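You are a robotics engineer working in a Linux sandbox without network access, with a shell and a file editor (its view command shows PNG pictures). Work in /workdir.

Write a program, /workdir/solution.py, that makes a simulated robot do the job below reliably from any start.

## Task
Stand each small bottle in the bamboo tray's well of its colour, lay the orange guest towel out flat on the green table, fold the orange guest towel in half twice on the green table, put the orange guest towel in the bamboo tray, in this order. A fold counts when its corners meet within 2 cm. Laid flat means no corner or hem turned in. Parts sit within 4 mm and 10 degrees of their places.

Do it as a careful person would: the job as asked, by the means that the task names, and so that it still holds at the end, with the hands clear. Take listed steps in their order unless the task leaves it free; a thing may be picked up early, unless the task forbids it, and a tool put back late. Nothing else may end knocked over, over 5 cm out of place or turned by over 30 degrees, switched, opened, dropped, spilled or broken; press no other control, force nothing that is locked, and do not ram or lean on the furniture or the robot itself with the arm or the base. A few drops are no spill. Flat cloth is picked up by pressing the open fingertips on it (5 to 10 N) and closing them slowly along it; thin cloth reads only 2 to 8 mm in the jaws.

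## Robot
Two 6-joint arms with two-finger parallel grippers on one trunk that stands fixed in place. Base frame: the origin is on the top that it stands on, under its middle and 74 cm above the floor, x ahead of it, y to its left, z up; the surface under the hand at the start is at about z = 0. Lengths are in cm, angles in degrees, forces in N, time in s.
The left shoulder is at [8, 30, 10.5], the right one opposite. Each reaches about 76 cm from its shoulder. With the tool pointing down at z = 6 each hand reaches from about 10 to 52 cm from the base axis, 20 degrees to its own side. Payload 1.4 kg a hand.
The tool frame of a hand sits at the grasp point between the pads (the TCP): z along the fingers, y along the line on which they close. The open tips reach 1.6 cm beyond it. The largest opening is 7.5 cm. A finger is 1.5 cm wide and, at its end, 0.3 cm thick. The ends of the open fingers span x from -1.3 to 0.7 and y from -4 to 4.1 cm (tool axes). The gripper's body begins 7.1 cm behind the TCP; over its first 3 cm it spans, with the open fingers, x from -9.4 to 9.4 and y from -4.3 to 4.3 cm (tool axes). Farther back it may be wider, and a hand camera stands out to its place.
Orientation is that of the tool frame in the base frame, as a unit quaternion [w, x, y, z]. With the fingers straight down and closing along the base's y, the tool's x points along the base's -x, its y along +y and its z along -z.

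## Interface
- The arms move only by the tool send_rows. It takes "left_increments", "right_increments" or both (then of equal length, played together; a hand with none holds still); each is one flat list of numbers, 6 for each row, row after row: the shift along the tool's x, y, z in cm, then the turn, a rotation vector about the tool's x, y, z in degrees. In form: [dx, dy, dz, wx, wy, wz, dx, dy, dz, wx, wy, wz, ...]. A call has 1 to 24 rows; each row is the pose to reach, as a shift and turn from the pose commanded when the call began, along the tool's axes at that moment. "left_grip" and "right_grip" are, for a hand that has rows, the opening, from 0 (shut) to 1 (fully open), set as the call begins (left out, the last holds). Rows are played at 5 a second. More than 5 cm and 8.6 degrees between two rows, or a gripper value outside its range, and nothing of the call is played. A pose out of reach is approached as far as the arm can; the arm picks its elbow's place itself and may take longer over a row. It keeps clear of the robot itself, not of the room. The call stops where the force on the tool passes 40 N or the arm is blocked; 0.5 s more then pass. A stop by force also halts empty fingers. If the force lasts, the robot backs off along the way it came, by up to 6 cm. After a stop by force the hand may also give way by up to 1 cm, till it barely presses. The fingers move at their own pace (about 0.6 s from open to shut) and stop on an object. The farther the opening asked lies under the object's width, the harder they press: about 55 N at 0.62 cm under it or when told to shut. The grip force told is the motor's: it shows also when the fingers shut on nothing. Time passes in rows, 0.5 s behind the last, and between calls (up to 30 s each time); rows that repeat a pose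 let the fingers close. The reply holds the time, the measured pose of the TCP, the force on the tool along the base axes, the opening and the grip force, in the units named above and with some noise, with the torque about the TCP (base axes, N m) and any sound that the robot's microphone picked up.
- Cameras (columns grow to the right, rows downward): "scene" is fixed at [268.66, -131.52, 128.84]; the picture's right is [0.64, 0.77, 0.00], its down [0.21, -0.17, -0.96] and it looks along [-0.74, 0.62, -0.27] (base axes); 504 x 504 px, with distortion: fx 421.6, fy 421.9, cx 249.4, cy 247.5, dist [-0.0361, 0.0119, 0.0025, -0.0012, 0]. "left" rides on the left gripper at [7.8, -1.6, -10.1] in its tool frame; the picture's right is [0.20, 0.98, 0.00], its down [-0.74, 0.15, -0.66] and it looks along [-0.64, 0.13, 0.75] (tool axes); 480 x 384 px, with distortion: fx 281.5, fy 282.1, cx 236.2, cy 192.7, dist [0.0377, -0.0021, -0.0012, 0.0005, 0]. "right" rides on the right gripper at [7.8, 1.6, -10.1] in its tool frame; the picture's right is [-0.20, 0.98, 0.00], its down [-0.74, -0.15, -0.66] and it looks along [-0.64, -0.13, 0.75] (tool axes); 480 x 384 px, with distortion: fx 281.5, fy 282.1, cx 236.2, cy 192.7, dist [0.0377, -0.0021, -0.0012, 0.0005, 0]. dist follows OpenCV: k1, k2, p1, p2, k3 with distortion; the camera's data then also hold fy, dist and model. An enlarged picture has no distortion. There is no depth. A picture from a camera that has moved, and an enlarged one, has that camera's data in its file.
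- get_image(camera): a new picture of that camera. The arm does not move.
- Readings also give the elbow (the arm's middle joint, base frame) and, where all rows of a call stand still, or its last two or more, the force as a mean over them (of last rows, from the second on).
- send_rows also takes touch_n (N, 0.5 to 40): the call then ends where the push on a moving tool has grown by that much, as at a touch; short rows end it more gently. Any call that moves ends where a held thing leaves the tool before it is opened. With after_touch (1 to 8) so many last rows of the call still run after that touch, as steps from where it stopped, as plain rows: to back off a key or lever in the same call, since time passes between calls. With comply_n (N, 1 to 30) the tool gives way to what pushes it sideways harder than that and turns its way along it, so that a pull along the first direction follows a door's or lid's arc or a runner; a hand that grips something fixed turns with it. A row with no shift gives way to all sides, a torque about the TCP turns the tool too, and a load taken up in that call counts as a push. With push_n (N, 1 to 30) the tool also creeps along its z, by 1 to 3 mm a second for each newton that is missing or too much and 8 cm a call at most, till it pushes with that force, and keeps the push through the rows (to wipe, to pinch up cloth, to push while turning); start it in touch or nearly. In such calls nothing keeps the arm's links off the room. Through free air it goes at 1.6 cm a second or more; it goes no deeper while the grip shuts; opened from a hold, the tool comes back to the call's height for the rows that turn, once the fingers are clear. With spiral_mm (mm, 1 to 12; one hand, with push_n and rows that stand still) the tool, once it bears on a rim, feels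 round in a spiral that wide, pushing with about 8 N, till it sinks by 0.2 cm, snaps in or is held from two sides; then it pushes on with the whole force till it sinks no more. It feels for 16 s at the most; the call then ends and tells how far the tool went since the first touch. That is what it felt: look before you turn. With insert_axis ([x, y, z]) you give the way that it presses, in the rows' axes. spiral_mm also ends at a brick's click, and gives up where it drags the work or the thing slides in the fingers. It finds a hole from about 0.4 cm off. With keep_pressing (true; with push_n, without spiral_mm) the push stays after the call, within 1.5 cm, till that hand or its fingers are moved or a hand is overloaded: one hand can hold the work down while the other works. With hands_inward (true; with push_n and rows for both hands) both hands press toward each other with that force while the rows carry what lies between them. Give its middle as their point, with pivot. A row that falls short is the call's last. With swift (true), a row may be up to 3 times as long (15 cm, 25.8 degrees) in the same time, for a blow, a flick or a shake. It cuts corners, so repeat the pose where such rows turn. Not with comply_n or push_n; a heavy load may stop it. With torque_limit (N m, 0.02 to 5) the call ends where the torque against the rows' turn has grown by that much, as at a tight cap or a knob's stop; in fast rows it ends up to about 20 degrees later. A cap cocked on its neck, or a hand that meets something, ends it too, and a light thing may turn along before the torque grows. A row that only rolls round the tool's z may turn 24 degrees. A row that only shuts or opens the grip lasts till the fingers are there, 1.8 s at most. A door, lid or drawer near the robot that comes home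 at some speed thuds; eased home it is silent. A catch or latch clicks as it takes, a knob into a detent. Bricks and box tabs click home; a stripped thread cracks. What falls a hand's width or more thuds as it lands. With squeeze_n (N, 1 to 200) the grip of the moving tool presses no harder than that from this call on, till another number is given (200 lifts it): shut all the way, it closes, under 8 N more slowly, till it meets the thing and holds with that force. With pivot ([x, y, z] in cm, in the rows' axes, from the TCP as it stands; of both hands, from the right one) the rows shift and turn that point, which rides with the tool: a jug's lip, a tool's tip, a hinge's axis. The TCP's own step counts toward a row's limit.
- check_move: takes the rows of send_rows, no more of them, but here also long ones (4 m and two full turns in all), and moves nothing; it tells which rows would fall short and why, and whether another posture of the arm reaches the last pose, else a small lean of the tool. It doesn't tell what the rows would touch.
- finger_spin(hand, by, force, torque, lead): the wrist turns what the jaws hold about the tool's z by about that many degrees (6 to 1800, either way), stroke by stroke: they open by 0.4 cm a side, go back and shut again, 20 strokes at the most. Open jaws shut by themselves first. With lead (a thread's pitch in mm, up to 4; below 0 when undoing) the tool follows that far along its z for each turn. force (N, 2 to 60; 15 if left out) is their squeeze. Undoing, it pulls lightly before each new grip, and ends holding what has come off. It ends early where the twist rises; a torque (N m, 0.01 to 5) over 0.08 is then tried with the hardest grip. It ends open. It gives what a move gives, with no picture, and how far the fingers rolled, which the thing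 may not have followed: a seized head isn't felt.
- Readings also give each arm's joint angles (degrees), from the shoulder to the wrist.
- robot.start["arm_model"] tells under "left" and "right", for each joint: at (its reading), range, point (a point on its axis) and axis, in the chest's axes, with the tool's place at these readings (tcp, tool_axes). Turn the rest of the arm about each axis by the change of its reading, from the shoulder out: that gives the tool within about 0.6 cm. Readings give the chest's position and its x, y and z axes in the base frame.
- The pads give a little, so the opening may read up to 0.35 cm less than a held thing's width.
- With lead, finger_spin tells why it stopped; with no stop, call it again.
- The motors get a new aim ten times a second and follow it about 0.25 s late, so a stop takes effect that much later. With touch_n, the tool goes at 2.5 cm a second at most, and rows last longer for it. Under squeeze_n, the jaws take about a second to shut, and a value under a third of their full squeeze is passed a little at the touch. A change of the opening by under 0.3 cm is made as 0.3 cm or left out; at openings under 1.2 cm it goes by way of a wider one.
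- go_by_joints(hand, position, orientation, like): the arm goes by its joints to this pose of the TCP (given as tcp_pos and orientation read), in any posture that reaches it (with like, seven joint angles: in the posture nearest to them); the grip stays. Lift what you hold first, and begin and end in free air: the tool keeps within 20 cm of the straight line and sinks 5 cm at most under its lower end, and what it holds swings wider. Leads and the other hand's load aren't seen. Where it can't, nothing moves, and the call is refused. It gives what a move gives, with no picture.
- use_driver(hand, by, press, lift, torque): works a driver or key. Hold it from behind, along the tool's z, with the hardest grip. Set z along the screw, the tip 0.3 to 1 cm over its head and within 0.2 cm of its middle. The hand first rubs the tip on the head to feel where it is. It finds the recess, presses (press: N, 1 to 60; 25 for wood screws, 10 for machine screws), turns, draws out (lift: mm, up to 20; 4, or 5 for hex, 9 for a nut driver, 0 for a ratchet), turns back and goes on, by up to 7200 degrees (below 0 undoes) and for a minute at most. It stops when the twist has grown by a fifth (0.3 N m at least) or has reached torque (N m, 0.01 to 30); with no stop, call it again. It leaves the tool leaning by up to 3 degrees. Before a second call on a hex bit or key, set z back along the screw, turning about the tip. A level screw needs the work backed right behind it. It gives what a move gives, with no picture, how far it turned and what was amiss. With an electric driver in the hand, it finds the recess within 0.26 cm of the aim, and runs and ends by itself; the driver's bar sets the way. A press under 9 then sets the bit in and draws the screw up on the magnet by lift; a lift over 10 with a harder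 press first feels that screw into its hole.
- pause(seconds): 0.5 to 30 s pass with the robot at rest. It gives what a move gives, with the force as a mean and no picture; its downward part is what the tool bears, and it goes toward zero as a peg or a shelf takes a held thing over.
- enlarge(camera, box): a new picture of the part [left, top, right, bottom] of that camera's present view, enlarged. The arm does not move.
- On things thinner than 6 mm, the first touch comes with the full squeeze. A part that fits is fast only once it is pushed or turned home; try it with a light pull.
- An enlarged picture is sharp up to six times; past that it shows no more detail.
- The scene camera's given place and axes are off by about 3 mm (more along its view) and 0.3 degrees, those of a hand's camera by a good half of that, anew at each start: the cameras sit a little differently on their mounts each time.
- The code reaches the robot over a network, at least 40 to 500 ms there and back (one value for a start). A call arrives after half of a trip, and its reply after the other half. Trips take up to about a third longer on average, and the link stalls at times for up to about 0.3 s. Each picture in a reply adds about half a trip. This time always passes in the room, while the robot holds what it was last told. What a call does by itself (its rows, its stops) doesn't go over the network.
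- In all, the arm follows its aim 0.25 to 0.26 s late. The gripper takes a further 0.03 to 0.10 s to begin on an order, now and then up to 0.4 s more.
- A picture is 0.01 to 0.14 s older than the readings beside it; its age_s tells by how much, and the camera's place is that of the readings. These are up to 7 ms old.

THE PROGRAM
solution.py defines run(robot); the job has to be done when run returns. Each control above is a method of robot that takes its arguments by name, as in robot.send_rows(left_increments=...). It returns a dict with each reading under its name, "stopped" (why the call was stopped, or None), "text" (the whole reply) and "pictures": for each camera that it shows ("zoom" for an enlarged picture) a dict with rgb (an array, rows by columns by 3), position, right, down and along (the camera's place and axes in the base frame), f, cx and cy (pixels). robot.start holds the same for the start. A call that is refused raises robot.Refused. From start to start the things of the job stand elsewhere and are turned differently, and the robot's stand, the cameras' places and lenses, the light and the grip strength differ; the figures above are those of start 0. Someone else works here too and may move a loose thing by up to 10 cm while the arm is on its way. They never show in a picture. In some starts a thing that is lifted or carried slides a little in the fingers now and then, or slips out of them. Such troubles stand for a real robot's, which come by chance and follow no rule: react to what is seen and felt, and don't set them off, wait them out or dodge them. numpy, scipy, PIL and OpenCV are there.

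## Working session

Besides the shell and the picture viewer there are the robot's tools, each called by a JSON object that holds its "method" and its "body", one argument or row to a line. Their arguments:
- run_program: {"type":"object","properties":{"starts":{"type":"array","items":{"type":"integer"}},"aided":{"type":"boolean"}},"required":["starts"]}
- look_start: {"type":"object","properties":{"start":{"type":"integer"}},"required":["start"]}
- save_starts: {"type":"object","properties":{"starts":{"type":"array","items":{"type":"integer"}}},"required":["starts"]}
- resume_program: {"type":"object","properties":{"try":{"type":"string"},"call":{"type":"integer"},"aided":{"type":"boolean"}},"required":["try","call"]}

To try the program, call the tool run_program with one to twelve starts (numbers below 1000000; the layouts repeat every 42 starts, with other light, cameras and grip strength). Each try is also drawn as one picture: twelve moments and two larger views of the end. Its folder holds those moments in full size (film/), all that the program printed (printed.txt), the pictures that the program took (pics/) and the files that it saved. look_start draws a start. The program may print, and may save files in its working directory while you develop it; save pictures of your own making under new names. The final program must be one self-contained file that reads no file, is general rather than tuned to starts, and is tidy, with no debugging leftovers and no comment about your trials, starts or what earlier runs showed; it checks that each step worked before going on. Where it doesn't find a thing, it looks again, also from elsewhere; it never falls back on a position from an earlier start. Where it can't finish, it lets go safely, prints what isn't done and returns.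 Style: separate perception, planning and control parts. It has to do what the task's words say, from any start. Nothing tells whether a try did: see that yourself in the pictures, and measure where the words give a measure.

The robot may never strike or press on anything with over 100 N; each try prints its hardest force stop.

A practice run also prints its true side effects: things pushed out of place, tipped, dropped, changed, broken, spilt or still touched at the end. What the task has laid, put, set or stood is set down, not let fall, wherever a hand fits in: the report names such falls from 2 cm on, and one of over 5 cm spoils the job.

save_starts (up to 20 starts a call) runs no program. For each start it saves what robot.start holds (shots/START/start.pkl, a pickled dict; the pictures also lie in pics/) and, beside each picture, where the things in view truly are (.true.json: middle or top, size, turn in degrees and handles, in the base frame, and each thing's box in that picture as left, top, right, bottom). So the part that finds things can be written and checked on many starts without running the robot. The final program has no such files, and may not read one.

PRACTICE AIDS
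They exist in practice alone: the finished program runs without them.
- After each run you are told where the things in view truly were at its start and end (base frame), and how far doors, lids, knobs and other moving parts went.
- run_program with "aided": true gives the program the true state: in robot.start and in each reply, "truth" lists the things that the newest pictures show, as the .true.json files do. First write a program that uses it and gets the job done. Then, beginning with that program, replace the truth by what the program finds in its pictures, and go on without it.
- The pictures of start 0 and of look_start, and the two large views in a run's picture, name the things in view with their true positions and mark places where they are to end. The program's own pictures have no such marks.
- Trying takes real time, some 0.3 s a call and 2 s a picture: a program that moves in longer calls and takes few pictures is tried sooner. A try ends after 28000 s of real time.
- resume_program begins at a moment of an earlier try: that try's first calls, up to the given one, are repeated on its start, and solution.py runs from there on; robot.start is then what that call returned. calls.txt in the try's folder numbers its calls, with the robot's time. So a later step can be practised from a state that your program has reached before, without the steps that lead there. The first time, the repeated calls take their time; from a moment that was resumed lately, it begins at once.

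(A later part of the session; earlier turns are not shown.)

```bash
cd /workdir && wc -l src/*.py
```

```text
   348 src/10_geometry.py
   313 src/20_perception.py
   103 src/22_map.py
   128 src/24_outline.py
    99 src/30_planning.py
   130 src/32_plan_bottles.py
   312 src/34_plan_towel.py
   116 src/40_control.py
    74 src/45_skills.py
   173 src/50_survey.py
   242 src/55_bottles.py
   407 src/60_towel.py
    19 src/70_main.py
  2464 total
```

```bash
cd /workdir && cat src/60_towel.py
```

```text
class ClothSkills:
    """Looking at the towel, pinching it, carrying it and letting it go."""

    def __init__(self, skills, scene):
        self.skills, self.scene = skills, scene
        self.outline = None
        self.held, self.twists = {}, {}

    def clearance(self, hand, neighbour=None):
        arm, blocks = self.skills.arms[hand], self.scene.blocks()
        return lambda joints: arm.clearance(joints, blocks, neighbour, PINCH_OPENING, floor=-1.5)

    def holds(self, hand):
        return 0.12 < self.skills.width(hand) < 3.0

    def tips(self, hand):
        return fingertips(*self.skills.pose(hand))

    def span(self):
        return norm(self.tips("left") - self.tips("right"))

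    def views_of(self, hand, targets, count):
        """Steep views from different places that together show the points, each if they can twice."""
        skills = self.skills
        joints, shown, fineness = skills.viewpoints(hand, at_height(targets, 0), (30, 52), 60)
        places = skills.arms[hand].camera(joints)[0]
        worth = shown * np.sqrt(np.maximum(fineness, 0)) * unit(places[:, None] - at_height(targets, 0))[..., 2] ** 2
        views, seen, apart = [], np.zeros(len(targets)), np.ones(len(joints))
        while len(views) < count and shown.any():
            best = (worth @ 0.1 ** seen * apart / np.sum(0.1 ** seen) - joint_distance(joints, skills.joints(hand)) / 2000).argmax()
            views.append(skills.view_from(hand, joints[best]))
            seen, apart = seen + shown[best], np.minimum(apart, 0.3 + norm(places - places[best]) / 25)
        return views

    def look(self, targets, layers=1):
        """Takes the towel's outline round some points, with more views of any stretch of it that was hidden."""
        hand, views = nearest_hand(targets.mean(axis=0)), []
        self.skills.park(OTHER[hand])
        for count in (2, 1, 1, 1):
            views += self.views_of(hand, targets, count)
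            self.outline = Outline(views, self.scene.table, layers)
            hidden = self.outline.border[self.outline.is_hidden]
            if len(hidden) < 10:
                break
            targets = (hidden[::5, None] + 4 * direction(np.arange(0, 360, 90))).reshape(-1, 2)
        self.skills.park(hand)
        return self.outline

    def shift_seen(self, hand, point, guess=np.zeros(2), reach=2.0, edges=None):
        """How far the border round a point, or a corner with these edges, has moved, if this hand's camera shows it."""
        view = self.skills.snap(hand)
        if view.sample(view.lit, at_height(self.outline.border_near(point) + guess, TOWEL_THICKNESS)).mean() < 0.6:
            return guess
        later = Outline([view], self.scene.table, self.outline.layers)
        shift = self.outline.shift_to(later, point, guess, reach)
        return shift if edges is None else later.crossing(point + shift, edges) - point

    def plan(self, choices):
        """The best pinches and postures for some hands, while any other hand is parked."""
        bodies = {hand: None if OTHER[hand] in choices else self.skills.arms[OTHER[hand]].all_spheres(parked(OTHER[hand])) for hand in choices}
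        return plan_pinches(self.skills.arms, choices, {hand: self.clearance(hand, bodies[hand]) for hand in choices})

    def approach(self, grips, exact):
        """Brings the open hands above their (pinch, posture) grips; gives the poses that a last look calls for."""
        skills = self.skills
        if grips is None:
            raise Setback("the hands can't get at the towel")
        poses = {hand: skills.arms[hand].pose(joints) for hand, (_, joints) in grips.items()}
        hovers = {hand: hovering(skills.arms[hand], joints) for hand, (_, joints) in grips.items()}
        for hand in sorted(poses, key=lambda hand: (skills.gap(hand, hovers[hand]) < 3, -norm(poses[hand][0] - skills.arms[hand].base))):
            skills.travel(hand, hovers[hand], grips[hand][0].opening)
        for hand, (pinch, _) in grips.items():
            try:
                shift = pinch.inward * (self.shift_seen(hand, pinch.point) @ pinch.inward)
                poses[hand] = poses[hand][0] + at_height(shift, 0), poses[hand][1]
            except Setback:
                if exact:
                    raise
        return poses

    def take(self, grips, exact=True):
        """Presses the open fingertips down, closes them along the cloth and lifts it a little."""
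        skills, poses = self.skills, self.approach(grips, exact)
        if not skills.glide({hand: [(place + 4 * UP, axes), (place + 1.6 * UP, axes)] for hand, (place, axes) in poses.items()}, 2.0):
            raise Setback("something is in the way of the towel")
        skills.glide({hand: [(place + 1.0 * UP, axes)] for hand, (place, axes) in poses.items()}, SLOW)
        down = unit(np.sum([-UP @ axes for _, axes in poses.values()], axis=0))
        self.held = {hand: pinch for hand, (pinch, _) in grips.items()}
        rows = 8 + int(3 * max(pinch.floor for pinch in self.held.values()))
        pressing = {"push_n": PINCH_PUSH, "insert_axis": down.tolist()}
        skills.hold_still(poses, rows, **pressing)
        self.shut(pressing)
        skills.shift(dict.fromkeys(poses, 2.5 * UP))
        self.twists = self.twists_of(grips)
        if not all(self.holds(hand) and skills.width(hand) > 0.3 * (pinch.layers > 1) for hand, pinch in self.held.items()):
            raise Setback("the pinch did not take the towel")

    def shut(self, pressing):
        """A top pinch closes step by step; across several layers the hand follows the jaws, or they would drag the top one."""
        skills = self.skills
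        for hand, pinch in self.held.items():
            if isinstance(pinch, TopPinch):
                for opening in np.linspace(pinch.opening, 0, 6)[1:]:
                    skills.set_jaws({hand: opening}, 2, **pressing)
            elif pinch.layers > 1:
                openings = np.linspace(pinch.opening, 0.5 * pinch.layers, 4)
                for before, after in zip(openings, openings[1:]):
                    skills.shift({hand: at_height(pinch.inward * (before - after) / 2, 0)}, grips={hand: after if after > openings[-1] else 0})
        skills.set_jaws(dict.fromkeys(self.held, 0), 4)

    @staticmethod
    def line(tips):
        return heading(tips["left"] - tips["right"]) if len(tips) == 2 else 0.0

    def twists_of(self, grips):
        """Each hand's yaw against the line between the hands."""
        line = self.line({hand: pinch.point for hand, (pinch, _) in grips.items()})
        return {hand: yaw_and_slant(self.skills.arms[hand].pose(joints)[1])[0] - line for hand, (_, joints) in grips.items()}

    def plan_way(self, starts, ways, twists):
        """Joint paths that take the fingertips through waypoints; two hands also turn with the line between them."""
        skills, hands = self.skills, list(ways)
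        arms = [skills.arms[hand] for hand in hands]
        keys = np.stack([[[*fingertips(*arm.pose(starts[arm.hand])), 0], *with_turns(ways[arm.hand])] for arm in arms], axis=1)
        counts = 1 + (norm(np.diff(keys[..., :3], axis=0)).max(axis=1) / 3).astype(int)
        steps = np.concatenate([keys[:1]] + [np.linspace(a, b, count + 1)[1:] for a, b, count in zip(keys, keys[1:], counts)])
        tips = steps[..., :3]
        yaws = np.reshape(self.line(dict(zip(hands, tips.swapaxes(0, 1)))), (-1, 1)) + steps[..., 3] + [twists[hand] for hand in hands]

        def gaps(joints):
            bodies = {hand: arm.all_spheres(joints[..., i, :], PINCH_OPENING) for i, (hand, arm) in enumerate(zip(hands, arms))}
            return np.stack([self.clearance(hand, bodies.get(OTHER[hand], skills.body(OTHER[hand])))(joints[..., i, :])
                             for i, hand in enumerate(hands)], -1)

        paths = plan_carrying(arms, [starts[hand] for hand in hands], tips, yaws, gaps)
        if Arm.joint_margin(paths[1:]).min() < -1 or np.abs(np.diff(paths, axis=0)).max() > 40 or gaps(paths).min() < min(gaps(paths[0]).min() - 0.3, 0):
            raise Setback("there is no clear way for the hands with the towel")
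        return dict(zip(hands, paths.swapaxes(0, 1)))

    def carry(self, ways, pace=3.0, checked=True):
        arrived = self.skills.follow(self.plan_way({hand: self.skills.joints(hand) for hand in ways}, ways, self.twists), pace)
        self.twists = {hand: self.twists[hand] + with_turns(way)[-1, 3] for hand, way in ways.items()}
        if checked and not all(map(self.holds, ways)):
            raise Setback("the towel has slipped from the fingers")
        if not arrived:
            raise Setback("a hand with the towel was stopped on its way")

    def let_go(self, away):
        """Opens the jaws and draws the fingers away from the edge that they held, so that it falls flat."""
        skills, held, self.held = self.skills, self.held, {}
        skills.set_jaws({hand: pinch.opening for hand, pinch in held.items()}, 3)
        places = {hand: skills.pose(hand)[0] + at_height(1.5 * away, 1.0) for hand in held}
        skills.glide({hand: [(place, None), (place + 1.5 * UP, None)] for hand, place in places.items()}, 2.5)
        skills.withdraw()


class TowelWork(ClothSkills):
    """Spreads the towel, folds it and puts it in the tray."""

    def __init__(self, skills, scene):
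        super().__init__(skills, scene)
        self.site = self.expected = None
        self.far_end_smooth, self.drawn_in, self.hangings, self.missed = False, False, 0, []

    def run(self):
        """Takes the step that is due, and after each looks how far the work has got."""
        steps, stage, stalls = (self.spread, self.halve, self.quarter, self.stow), 0, 0
        persist(self.prepare, 3, self.skills.withdraw)
        for _ in range(TOWEL_MOVES):
            try:
                steps[stage]()
            except Setback as setback:
                print(f"Trying again: {setback}.")
                persist(self.free_hands, 2)
            reached = persist(lambda: self.review(stage), 3, self.search)
            stalls = stalls + 1 if reached == stage else 0
            stage = reached if stalls <= 2 * stage else 0
            if stage == len(steps):
                return
        raise Setback("the towel does not come to lie as it should")

    def prepare(self):
        views = self.scene.map_middle()
        self.site = plan_site(self.skills.arms.values(), self.scene.table)
        self.look(Outline(views, self.scene.table).border[::15])

    def search(self):
        """Finds the towel where it was not expected."""
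        self.skills.withdraw()
        place, layers = self.expected
        self.expected = Outline(self.scene.scan(), self.scene.table, layers).sheet(place.yaw), layers

    def review(self, stage):
        """The stage reached after a step: the next one or the same one, or else, after a second look, the very first."""
        place, layers = self.expected
        targets = place.point(*np.mgrid[-1:1:9j, -1:1:5j].reshape(2, -1) * (place.size[:, None] / 2 + 2))
        for _ in range(2 if stage else 1):
            targets = self.look(targets, layers).border[::15]
            for reached in (stage + 1, stage):
                if reached and self.has_reached(reached):
                    return reached
        return 0

    def sheet(self):
        return self.outline.sheet(self.expected[0].yaw)

    def has_reached(self, stage):
        border = self.outline.border
        if stage == 1:
            return self.sheet().measures(*SHEET_SIZES[1], 1.4) and self.scene.table.clutter.side_distance(border).min() > -1
        if stage == 4:
            return self.sheet().measures(*SHEET_SIZES[3], 2.5) and self.scene.tray.bed_distance(border).max() < 1
        return self.sheet().measures(*SHEET_SIZES[stage], 2.0)

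    def abreast(self, frame, span, stages):
        """Waypoints for the holding hands side by side, from (ahead, height) in a frame."""
        return {hand: [frame.point(ahead, SIDE[hand] * span / 2, z) for ahead, z in stages] for hand in self.held}

    def plan_pair(self, left, right):
        wanted = across(unit(left.tip - right.tip))
        return self.plan({"left": list(corner_pinches(left, wanted)), "right": list(corner_pinches(right, wanted))})

    def rank_pairs(self):
        """Pairs of corners with their costs, first those most like the ends of a short edge, by choice where the towel lies smooth."""
        def cost_of(pair):
            tips = np.array([corner.tip for corner in pair])
            failures = sum(np.sum(norm(tips - point) < 3.5) for point in self.missed)
            nearness = self.site.local(self.outline.border)[:, 0].max() - self.site.local(tips)[:, 0].mean()
            return pair_cost(*pair) + self.skills.random.uniform() + 2 * failures + self.far_end_smooth * min(nearness / 8, 3)

        pairs = [pair for pair in itertools.combinations(self.outline.corners[:9], 2) if norm(pair[0].tip - pair[1].tip) > 12]
        return sorted(((cost_of(pair), pair) for pair in pairs), key=lambda entry: entry[0])

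    def choose_grips(self, ranking):
        """The cost of the best pair that the hands can take, and the grips for it or None."""
        best, least = (np.inf, None), WORST_PAIR
        for cost, pair in ranking:
            for left, right in (pair, pair[::-1]):
                if cost < least and left.tip[1] > right.tip[1] - 10 and self.scene.table.inside([left.tip, right.tip]).min() > 1.2:
                    grips, effort = self.plan_pair(left, right)
                    if cost + effort / 15 < least:
                        best, least = (cost, grips), cost + effort / 15
        return best

    def tension(self):
        self.skills.hold_still(HANDS, 2)
        return (self.skills.force("right") - self.skills.force("left"))[:2] @ across(direction(self.site.yaw))

    def stretch(self):
        """Hangs the towel up and draws the hands apart till its top edge is taut; gives their span."""
        span = min(self.span(), TOWEL_WIDTH - 7)
        ways = self.abreast(self.site, span, [HANGING])
        middle = np.mean([self.tips(hand) for hand in HANDS], axis=0)
        lifted = {hand: at_height(middle + (self.tips(hand) - middle) * span / self.span(), 15) for hand in HANDS}
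        self.carry({hand: [lifted[hand], *ways[hand]] for hand in HANDS})
        slack = self.tension()
        while span < WIDEST_SPAN:
            span += 1.5
            self.carry(self.abreast(self.site, span, [HANGING]), 1.0)
            if self.tension() > slack + 7:
                break
        return self.span() - 1.0

    def lay(self, layings):
        """Lets the hanging towel down in the first of some (frame, span, stages) ways that the arms can go."""
        starts = {hand: self.skills.joints(hand) for hand in self.held}
        for frame, span, stages in layings:
            try:
                self.plan_way(starts, self.abreast(frame, span, stages), self.twists)
            except Setback:
                continue
            self.carry(self.abreast(frame, span, stages[:1]), 1.5)
            self.skills.hold_still(self.held, 4)
            self.carry(self.abreast(frame, span, stages[1:]), 2.5)
            self.far_end_smooth = frame is self.site and len(self.held) == 2
            return self.let_go(-direction(frame.yaw))
        raise Setback("there is no way to lay the towel down")

    def spread(self):
        """Hangs the towel from two corners and lays it down again, or first gets such corners within reach."""
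        self.expected = ideal_sheet(self.site.centre, self.site.yaw, SHEET_SIZES[1]), 1
        doubled = self.outline.area < 0.58 * TOWEL_LENGTH * TOWEL_WIDTH and self.sheet().raggedness < 1.8
        ranking = [] if doubled or self.hangings >= SHAKE_EVERY else self.rank_pairs()
        cost, grips = self.choose_grips(ranking)
        better = [pair for rating, pair in ranking[:2] if rating < cost - 2 and pair_cost(*pair) < GOOD_PAIR and not self.drawn_in]
        self.drawn_in = bool(better)
        if any(self.draw_in(pair) for pair in better):
            return
        if grips is None:
            return self.shake_out()
        self.hangings += 1
        self.seize(grips)
        self.lay(plan_layings(self.site, self.stretch()))

    def draw_in(self, pair):
        """Drags the towel by its top till two corners lie in easy reach; False if that can't be done."""
        middle = (pair[0].tip + pair[1].tip) / 2
        pull = self.site.point(9, 0)[:2] - middle
        pinch = TopPinch(middle + 13 * unit(pull), -unit(pull))
        return norm(pull) > 5 and self.outline.outside(pinch.point) < -3 and self.tow(pinch, with_turns([at_height(pinch.point + pull, 3)]))

    def seize(self, grips):
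        """Pinches the crumpled towel, and notes the places till a pinch has held."""
        self.missed += [pinch.point for pinch, _ in grips.values()]
        self.take(grips, exact=False)
        self.far_end_smooth, self.missed = False, []

    def shake_out(self):
        """Hangs the towel from its top layer alone, which opens any fold, and drags it down onto the site."""
        pinches = [(pinch, cost + 30 * sum(norm(pinch.point - point) < 3.5 for point in self.missed)) for pinch, cost in top_pinches(self.outline)]
        grips = min((self.plan({hand: pinches}) for hand in HANDS), key=lambda plan: plan[1])[0]
        if grips is None:
            raise Setback("the hands can't get at the towel")
        self.seize(grips)
        self.hangings = 0
        self.carry({hand: [at_height(self.tips(hand), 15), *way] for hand, way in self.abreast(self.site, 4, [HANGING]).items()})
        self.lay(plan_layings(self.site, 4))

    def free_hands(self):
        """Lowers what is still held onto the site, lets it go and draws both arms back."""
        skills = self.skills
        if any(self.holds(hand) and self.tips(hand)[2] > 5 for hand in self.held):
            tips = np.mean([self.tips(hand) for hand in self.held], axis=0)
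            stages = [(np.clip(self.site.local(tips)[0], -12, 12), min(tips[2], 35)), (-14, 2)]
            try:
                self.carry(self.abreast(self.site, 22, stages), 2.5, checked=False)
            except Setback:
                skills.glide({hand: [(at_height(skills.pose(hand)[0], 5), None)] for hand in self.held}, SLOW, touch_n=20)
        if self.held:
            self.let_go(-direction(self.site.yaw))
        skills.withdraw()

    def rehearse(self, pinches, *legs):
        """Grips for some pinches, or None if the arms can't go on from there through the legs' waypoints."""
        grips = self.plan({hand: [(pinch, 0)] for hand, pinch in pinches.items()})[0]
        if grips is None:
            return None
        starts, twists = {hand: joints for hand, (_, joints) in grips.items()}, self.twists_of(grips)
        try:
            for ways in ({hand: [at_height(pinch.point, 2.5)] for hand, pinch in pinches.items()}, *legs):
                starts = {hand: path[-1] for hand, path in self.plan_way(starts, ways, twists).items()}
                twists = {hand: twists[hand] + with_turns(way)[-1, 3] for hand, way in ways.items()}
        except Setback:
            return None
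        return grips

    def fold(self, sheet, fold, grips):
        """Turns the pinched edge over; before it lands, each hand looks where its goal has got to."""
        self.take(grips)
        self.carry(fold.waypoints()[0], 2.0)
        if fold.pull:
            corners = {hand: (sheet.corners[1, SIDE[hand]], sheet.edges((1, SIDE[hand]))) for hand in HANDS}
            shifts = {hand: self.shift_seen(hand, tip, -fold.pull * fold.way, 6.0, edges) for hand, (tip, edges) in corners.items()}
        else:
            shifts = {hand: fold.way * (self.shift_seen(hand, fold.goals[hand], reach=2.5) @ fold.way) for hand in HANDS}
        self.carry(fold.waypoints(shifts)[1], 1.5)
        self.let_go(fold.way)

    def tow(self, pinch, way):
        """Pulls the towel along with whichever hand can go the whole way; False if neither can."""
        for hand in HANDS:
            grips = self.rehearse({hand: pinch}, {hand: way})
            if grips is not None:
                self.take(grips)
                self.carry({hand: way}, 1.5)
                self.let_go(-direction(heading(pinch.inward) + way[-1][3]))
                return True
        return False

    def halve(self):
        """The corners are pinched aslant, which keeps the wrists apart and the cameras off the arms."""
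        sheet = self.sheet()
        for spare, twists in itertools.product((0, 4), ((30, 30), (45, 30), (30, 45), (60, 30), (30, 60), (15, 15))):
            fold = plan_first_fold(self.skills.arms, sheet, dict(zip(HANDS, twists)), spare)
            grips = self.rehearse_fold(fold)
            if grips is not None:
                self.expected = ideal_sheet(sheet.point(TOWEL_LENGTH / 4 - fold.pull, 0)[:2], sheet.yaw, SHEET_SIZES[2]), 2
                return self.fold(sheet, fold, grips)
        raise Setback("the hands can't fold the towel where it lies")

    def rehearse_fold(self, fold):
        return self.rehearse(fold.pinches, *fold.waypoints())

    def quarter(self):
        """Folds the halved towel again, or first swings it round to where that is easier."""
        sheet, table = self.sheet(), self.scene.table
        fold = plan_second_fold(sheet)
        grips, tried = self.rehearse_fold(fold), []
        for cost, pinch, way, place in plan_turnings(sheet, table):
            if len(tried) > 15 or grips is not None and cost > awkwardness(sheet, table) - 2:
                break
            if all(norm(place.centre - other.centre) + abs(place.yaw - other.yaw) / 4 > 2 for other in tried):
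                tried.append(place)
                self.expected = ideal_sheet(place.centre, place.yaw, SHEET_SIZES[2]), 2
                if self.rehearse_fold(plan_second_fold(self.expected[0])) is not None and self.tow(pinch, way):
                    return
        self.expected = ideal_sheet(sheet.point(0, -sheet.size[1] / 4)[:2], sheet.yaw, SHEET_SIZES[3]), 4
        self.fold(sheet, fold, grips)

    def stow(self):
        self.scene.find_tray()
        sheet, tray = self.sheet(), self.scene.tray
        self.expected = ideal_sheet(tray.bed, heading(tray.along), SHEET_SIZES[3]), 4
        if not self.tow(*plan_stowing(sheet, tray)):
            raise Setback("neither hand can take the towel to the tray")
```

```bash
cd /workdir && cat src/34_plan_towel.py
```

```text
PINCH_OPENING, PINCH_PUSH, PINCH_OUTSIDE, PINCH_INSET = 3.6, 7.0, 0.7, 1.5
TOWEL_MOVES, LAYER_SLIP, FOLD_REACH = 45, 1.35, 49.0
GOOD_PAIR, WORST_PAIR, SHAKE_EVERY = 4.0, 14.0, 7
SHEET_SIZES = {1: (TOWEL_LENGTH, TOWEL_WIDTH), 2: (21.4, 28.2), 3: (22.0, 14.6)}
CLOTH_HOVER, HANGING, WIDEST_SPAN = 11.0, (12.0, 43.0), 32.0


def rim_of(size):
    return evenly_spaced(np.array([[1, 1], [1, -1], [-1, -1], [-1, 1], [1, 1]]) * size / 2, 100)


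def plan_site(arms, table):
    """The place for the flat towel, its length pointing away from the robot: bare, and in both hands' reach."""
    centres = np.mgrid[28:44:0.5, -32:32:0.5].reshape(2, -1).T
    rim = rim_of(SHEET_SIZES[1])
    rim = np.vstack([rim, rim[::5] * 0.7, rim[::10] * 0.3])
    found = []
    for yaw in range(-9, 22, 3):
        frame = Site(np.zeros(2), yaw)
        points = centres[:, None] + frame.point(*rim.T)[:, :2]
        room, inside = table.clutter.side_distance(points).min(axis=1), table.inside(points).min(axis=1)
        costs = 8 * np.maximum(1.2 - room, 0) + 2.5 * np.maximum(0.5 - inside, 0) + 1.5 * np.maximum(3.5 - np.minimum(room, inside), 0)
        costs += max(yaw / 12, -yaw / 6) + np.maximum(np.abs(centres[:, 1] + 3) - 10, 0) ** 2 / 12
        for arm in arms:
            far, near = (centres + frame.point(end * TOWEL_LENGTH / 2, arm.side * TOWEL_WIDTH / 2)[:2] for end in (1, -1))
            costs += np.maximum(norm(far - arm.base[:2]) - 51, 0) ** 2 / 30 + np.maximum(19 - norm(near), 0) ** 2 / 6
            cramped = np.maximum(1.3 - norm((near - arm.base[:2]) / [9.5, 14.5]), 0)
            costs += 10 * cramped + 100 * np.maximum(cramped - 0.2, 0)
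        found.append((costs.min(), Site(centres[costs.argmin()], yaw)))
    return min(found, key=lambda entry: entry[0])[1]


def landing(drop, start, end):
    """(Ahead, height) stages that lay a hanging cloth; they begin shallow, or its hem would buckle under."""
    stages = [(start, drop + 1.5), (start - 0.24 * drop, 0.94 * drop)]
    if start - end < 0.9 * drop:
        return stages + [(end + 2, 0.63 * drop), (end, 1.0)]
    return stages + [(start - 0.41 * drop, 0.83 * drop), (end + 4, 4), (end, 1.0)]


def plan_layings(site, span):
    """Ways to lay the towel, the best first, as (frame, span, stages).

    Held by a short edge, it is laid at its whole length. A long edge is turned to run along the site.
    Else the edge that hangs free, which comes to lie smooth, is laid within the hands' reach.
    """
    flap = Pinch(site.centre, UP).flap
    drop = TOWEL_LENGTH - flap
    if abs(span - (TOWEL_WIDTH - 2 * PINCH_INSET)) < 2.4:
        for shift, spare in ((0, 5.0), (0, 2.0), (1.5, 2.0), (3, 2.0)):
            yield site, span, landing(drop, TOWEL_LENGTH / 2 + shift + spare, flap + shift - TOWEL_LENGTH / 2)
    if span > TOWEL_WIDTH:
        for turned, shift in itertools.product((-90, 90, -65, 65, -40, 40), (1, 5)):
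            yield Site(site.point(shift, 0)[:2], site.yaw + turned), span, landing(TOWEL_WIDTH - flap, 14, -10.5)
    for start, end in ((22, -13), (16, -9)):
        yield site, min(span, TOWEL_WIDTH - 1), landing(drop, start, end)


def turning_over(ends, way, length, layers):
    """Waypoints that fold an edge over a cloth of this length, down onto the ends: those before a last look, and after."""
    top = 2 * layers * TOWEL_THICKNESS
    peak = [(length / 2 - 1.5, 0.69 * length)] if layers == 1 else []
    parts = [*peak, (length / 2 - 0.5, length / 2 - 7), (length / 5, top + 0.22 * length)], [(2.5, top + 3), (0, top + 0.3)]
    return [{hand: [at_height(end - back * way, z) for back, z in part] for hand, end in ends.items()} for part in parts]


@dataclass
class Fold:
    """Pinches, the points of the lower layer that they are to meet, the way there, and how far the cloth is drawn against it."""
    pinches: dict
    goals: dict
    way: np.ndarray
    length: float
    pull: float = 0.0

    def turn(self, hand):
        """How far a hand turns to end as the mirror image of its pinch."""
        return 2 * wrap(heading(self.way) - heading(self.pinches[hand].inward))

    def outward(self, hand):
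        return direction(heading(self.pinches[hand].inward) + self.turn(hand))

    def waypoints(self, shifts=None):
        shifts = shifts or dict.fromkeys(HANDS, -self.pull * self.way)
        ends = {hand: self.goals[hand] + shifts[hand] - self.outward(hand) * pinch.flap for hand, pinch in self.pinches.items()}
        over, down = turning_over(ends, self.way, self.length, self.pinches["left"].layers)
        return {hand: with_turns(points, self.turn(hand) * np.arange(1, len(points) + 1) / len(points)) for hand, points in over.items()}, down


def plan_first_fold(arms, sheet, twists, spare):
    """The near edge onto the far one, which is drawn in to easy reach; a little askew, which the second fold evens out."""
    way, pinches, goals = direction(sheet.yaw), {}, {}
    for hand in HANDS:
        near, far = (sheet.corners[end, SIDE[hand]] for end in (-1, 1))
        pinches[hand] = corner_pinch(near, direction(sheet.yaw - 45 * SIDE[hand]), direction(sheet.yaw - twists[hand] * SIDE[hand]))
        offset = pinches[hand].point - near
        goals[hand] = far + offset - 2 * way * (offset @ way) + (0.3 * SIDE[hand] - LAYER_SLIP) * across(way)
    pulls = np.arange(2.0, 18.0)
    beyond = np.max([norm(goals[hand] - np.outer(pulls, way) - arms[hand].base[:2]) for hand in HANDS], axis=0) - FOLD_REACH
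    return Fold(pinches, goals, way, TOWEL_LENGTH, pulls[np.maximum(beyond, 0).argmin()] + spare)


def plan_second_fold(sheet):
    """The left side of the halved towel onto the right one, so that the closed side will face the tray."""
    along = direction(sheet.yaw)
    places = {edge: {hand: sheet.corners[SIDE[hand], edge] - SIDE[hand] * (2.0 - 0.4 * SIDE[hand]) * along for hand in HANDS} for edge in (1, -1)}
    return Fold({hand: Pinch(place, -across(along), 2) for hand, place in places[1].items()},
                {hand: place + 0.7 * across(along) - 0.2 * along for hand, place in places[-1].items()}, -across(along), TOWEL_WIDTH)


def awkwardness(place, table):
    """How badly the halved towel lies for the second fold: the hands hinder each other unless it is turned to the left."""
    ahead, left = place.centre
    wanted = np.interp(left, [-20, 0, 16], [15, 27, 48])
    room = table.room(place.point(*rim_of(SHEET_SIZES[2]).T)).min()
    return max(wanted - place.yaw, place.yaw - wanted - 10, 0) / 5 + max(abs(ahead - 32.5) - 2.5, 0) / 2 + max(2.5 - room, 0)


def plan_turnings(sheet, table):
    """Straight pulls on the left end of the fold that swing the halved towel round, the best first: (cost, pinch, waypoints, place)."""
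    pinch = Pinch(sheet.corners[-1, 1] - 3 * across(direction(sheet.yaw)), direction(sheet.yaw), 2)
    hitch, options = pinch.point + 2.5 * pinch.inward, []
    arm = norm(hitch - sheet.centre)
    for bearing in range(140, 250, 10):
        step, lead = direction(sheet.yaw + bearing), heading(hitch - sheet.centre)
        way, turned = [], 0.0
        for distance in range(1, 22):
            turned += np.degrees(step @ across(direction(lead + turned)) / trailing_length(sheet.size, arm))
            way.append([*hitch + distance * step, 3.0, turned])
            place = Site(way[-1][:2] - arm * direction(lead + turned), sheet.yaw + turned)
            options.append((awkwardness(place, table) + distance / 20 + abs(bearing - 180) / 100, pinch, way[::-3][::-1], place))
    return sorted(options, key=lambda option: option[0])


def trailing_length(size, arm):
    """A flat thing towed at this distance from its middle runs as if on an axle that far behind the hitch."""
    return arm + size @ size / 12 / arm


def plan_stowing(sheet, tray):
    """A pinch at the middle of the closed side, and waypoints that tow the folded towel square over the tray's rim."""
    middle = (sheet.corners[1, 1] + sheet.corners[-1, 1]) / 2
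    pinch = Pinch(middle, -across(direction(sheet.yaw)), 4, TRAY_TOP * (tray.side_distance(middle) < 2))
    bed, length = Site(tray.bed, heading(across(tray.along))), trailing_length(sheet.size, 6.0) - 2
    first = pinch.point + pinch.inward * (length + 3)
    last = bed.point(np.clip(bed.local(first)[0] + 25, -length - 10, -length - 4), 0)[:2]
    handle = norm(last - first) / 3
    curve = BPoly(np.array([first, first - handle * pinch.inward, last - handle * direction(bed.yaw), last])[:, None], [0, 1])
    shares = np.linspace(0, 1, 10 if bed.local(last - first + bed.centre)[0] > 2 else 1)
    leads = unit(curve(shares, 1))
    hitches = np.vstack([at_height(curve(shares) + length * leads, np.minimum(4.5 + 3 * shares, 6)), bed.point(3, 0, 6),
                         bed.point(sheet.size[1] / 2 + 0.7 - pinch.flap, 0, TRAY_TOP + 0.5)])
    return pinch, with_turns(hitches, wrap(np.append(heading(leads), [bed.yaw] * 2) - heading(-pinch.inward)))


def with_turns(points, turns=0.0):
    """Waypoints with a fourth number: how far the hand is to have turned there."""
    points = np.array(points, float)
    return points if points.shape[1] == 4 else at_radius(points, turns)


def pair_cost(first, second):
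    """How unlike the two ends of the towel's short edge two corners of the outline are."""
    chord = second.tip - first.tip
    askew = sum(np.degrees(np.arccos(min((corner.edges @ unit(sign * chord)).max(), 1))) for corner, sign in ((first, 1), (second, -1)))
    spare = TOWEL_WIDTH - norm(chord)
    return first.doubt + second.doubt + min(askew / 25, 3) + max(spare, 0) / 4 + np.clip(-2 * (spare + 1.5), 0, 6)


def slanted_axes(yaw, slant):
    """Tool orientation whose camera looks toward yaw, with the fingers tipped by a plane vector of degrees."""
    return from_rotvec(at_height(-across(slant), 0)) @ tool_axes(yaw)


def yaw_and_slant(axes):
    slant = unit(axes[:2, 2]) * np.degrees(np.arccos(np.clip(-axes[2, 2], -1, 1)))
    return np.array([heading(-(slanted_axes(0, -slant) @ FINGERS_DOWN @ axes)[:, 0]), *slant])


def fingertips(place, axes):
    return place + TIP_REACH * axes[..., 2]


@dataclass
class Pinch:
    """A pinch across an edge of the cloth: one fingertip on the table just outside `point`, the other on the cloth."""
    point: np.ndarray
    inward: np.ndarray
    layers: int = 1
    floor: float = 0.0
    outside = PINCH_OUTSIDE

    @property
    def opening(self):
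        return PINCH_OPENING + 0.5 * (self.layers - 1)

    @property
    def flap(self):
        """How far beyond the fingertips the edge comes to lie when it is let go."""
        return self.opening - self.outside - 0.85

    def pose(self, yaw, lean):
        """The tool's pose; it tips toward the cloth by as much as the cloth is thick."""
        rise = 0.4 * self.layers - 0.2
        tipped = from_rotvec(at_height(-across(self.inward) * np.degrees(rise / self.opening), 0))
        axes = tipped @ tool_axes(yaw, lean)
        middle = self.point + self.inward * (self.opening / 2 - self.outside) - 0.3 * direction(yaw)
        return at_height(middle, self.floor + rise / 2) - TIP_REACH * axes[..., 2], axes


@dataclass
class TopPinch(Pinch):
    """A pinch with both fingertips on the cloth, which takes its top layer only; it feels its way down from high up."""
    floor: float = TRAY_TOP + 0.3
    opening, outside = 6.0, 3.0


def corner_pinch(tip, middle, inward):
    """The pinch that closes along `inward` at a corner whose middle runs off along `middle`."""
    return Pinch(tip + PINCH_INSET * np.sqrt(2) * (middle - inward * (middle @ inward)), inward)


def corner_pinches(corner, wanted):
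    """The ways to pinch a corner, each with a cost for closing along another direction than the wanted one."""
    middle = unit(corner.edges.sum(axis=0))
    half = np.degrees(np.arccos(middle @ corner.edges[0]))
    for turned in np.linspace(-1, 1, 5) * min(half, 90 - half):
        inward = direction(heading(middle) + turned)
        yield corner_pinch(corner.tip, middle, inward), np.degrees(np.arccos(min(abs(inward @ wanted), 1))) / 4


def top_pinches(outline):
    """Top pinches with their costs: near the corners, or else anywhere."""
    for corner in outline.corners[:6]:
        middle = unit(corner.edges.sum(axis=0))
        yield TopPinch(corner.tip + 6.5 * middle, middle), 5 * corner.doubt
    cells = FINE_CELLS[::20, ::20]
    for cell in cells[outline.outside(cells) < -3.5][::3]:
        yield TopPinch(cell, direction(0)), 40


def hovering(arm, joints):
    place, axes = arm.pose(joints)
    return arm.reach(at_height(place, CLOTH_HOVER), axes)


def plan_pinches(arms, choices, clearances):
    """For each hand, one of its (pinch, cost) choices and a posture for it, clear of the other hand; and the cost."""
    yaws, leans = np.mgrid[-90:91:180, -12:37:4].reshape(2, -1)
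    options = {}
    for hand, pinches in choices.items():
        rated = []
        for pinch, extra in pinches:
            joints, costs = rated_postures(arms[hand], *pinch.pose(heading(pinch.inward) + yaws, leans), clearances[hand])
            rated += zip(costs + extra + np.abs(leans) / 5, itertools.repeat(pinch), joints)
        options[hand] = sorted(rated, key=lambda option: option[0])[:60]
    costs = sum(np.ix_(*([option[0] for option in options[hand]] for hand in options)))
    if len(options) == 2:
        postures = {hand: np.array([option[2] for option in options[hand]]) for hand in options}
        for stage in (postures, {hand: hovering(arms[hand], joints) for hand, joints in postures.items()}):
            first, second = (arms[hand].all_spheres(joints, PINCH_OPENING)[:, 7:] for hand, joints in stage.items())
            gaps = sphere_gap(first[:, None], second) - 1.0
            costs = np.where(gaps < 0.1, np.inf, costs + 5 * np.maximum(2 - gaps, 0))
    if costs.min() == np.inf:
        return None, np.inf
    best = np.unravel_index(costs.argmin(), costs.shape)
    return {hand: options[hand][index][1:] for hand, index in zip(options, best)}, costs.min()


def plan_carrying(arms, starts, tips, yaws, gaps):
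    """Joint paths that take the fingertips of one or both hands through points (step, hand, xyz).

    The hands stay as upright, and as near their yaws (step, hand), as their joints and the gaps allow.
    Each hand's yaw and slant are sought as seen from its shoulder, where they change least.
    """
    bearings = heading(tips - [arm.base for arm in arms])
    first = np.array([yaw_and_slant(turn(2, -bearing) @ arm.pose(joints)[1]) for arm, joints, bearing in zip(arms, starts, bearings[0])])
    firmness = np.interp(tips[..., 2:], [4, 16], [1 / 8, 1 / 30])
    steps = norm(np.diff(tips, axis=0)).max(axis=1) + 0.3
    smoothing = np.kron(np.diff(np.eye(len(tips)), axis=0) / (3 * np.sqrt(steps))[:, None], np.eye(first.size))

    def postures(angles):
        axes = turn(2, bearings) @ slanted_axes(angles[..., 0], angles[..., 1:])
        places = tips - TIP_REACH * axes[..., 2]
        return np.stack([arm.solve(places[..., i, :], axes[..., i, :, :]) for i, arm in enumerate(arms)], -2)

    def strains(angles):
        joints = postures(angles)
        awry = np.concatenate([wrap(angles[..., :1] + (bearings - yaws)[..., None]), angles[..., 1:]], -1) * firmness
        beyond = np.maximum(7 - np.minimum(joints - JOINT_LOW, JOINT_HIGH - joints), 0)
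        close = 4 * np.maximum(1.5 - gaps(joints), 0)[..., None]
        return np.concatenate([awry, beyond, close], -1).reshape(angles.shape[:-2] + (-1,))

    def unpacked(values):
        return np.concatenate([first.ravel(), values]).reshape(tips.shape)

    def misfits(values):
        return np.concatenate([strains(unpacked(values)).ravel(), smoothing @ unpacked(values).ravel()])

    def slopes(values):
        nudges = 0.2 * np.eye(first.size).reshape(-1, 1, *first.shape)
        changes = (strains(unpacked(values) + nudges) - strains(unpacked(values) - nudges)) / 0.4
        return np.vstack([block_diag(*changes.transpose(1, 2, 0)), smoothing])[:, first.size:]

    guesses = np.tile(first * [1, 0, 0], (40, len(tips), 1, 1))
    guesses[..., 1] = 3.0 * np.arange(40)[:, None, None]
    upright = np.minimum(Arm.joint_margin(postures(guesses)), 5).argmax(axis=0)
    guess = np.take_along_axis(guesses, upright[None, ..., None], 0)[0]
    best = least_squares(misfits, guess[1:].ravel(), slopes, ftol=1e-3, max_nfev=60)
    return postures(unpacked(best.x))
```

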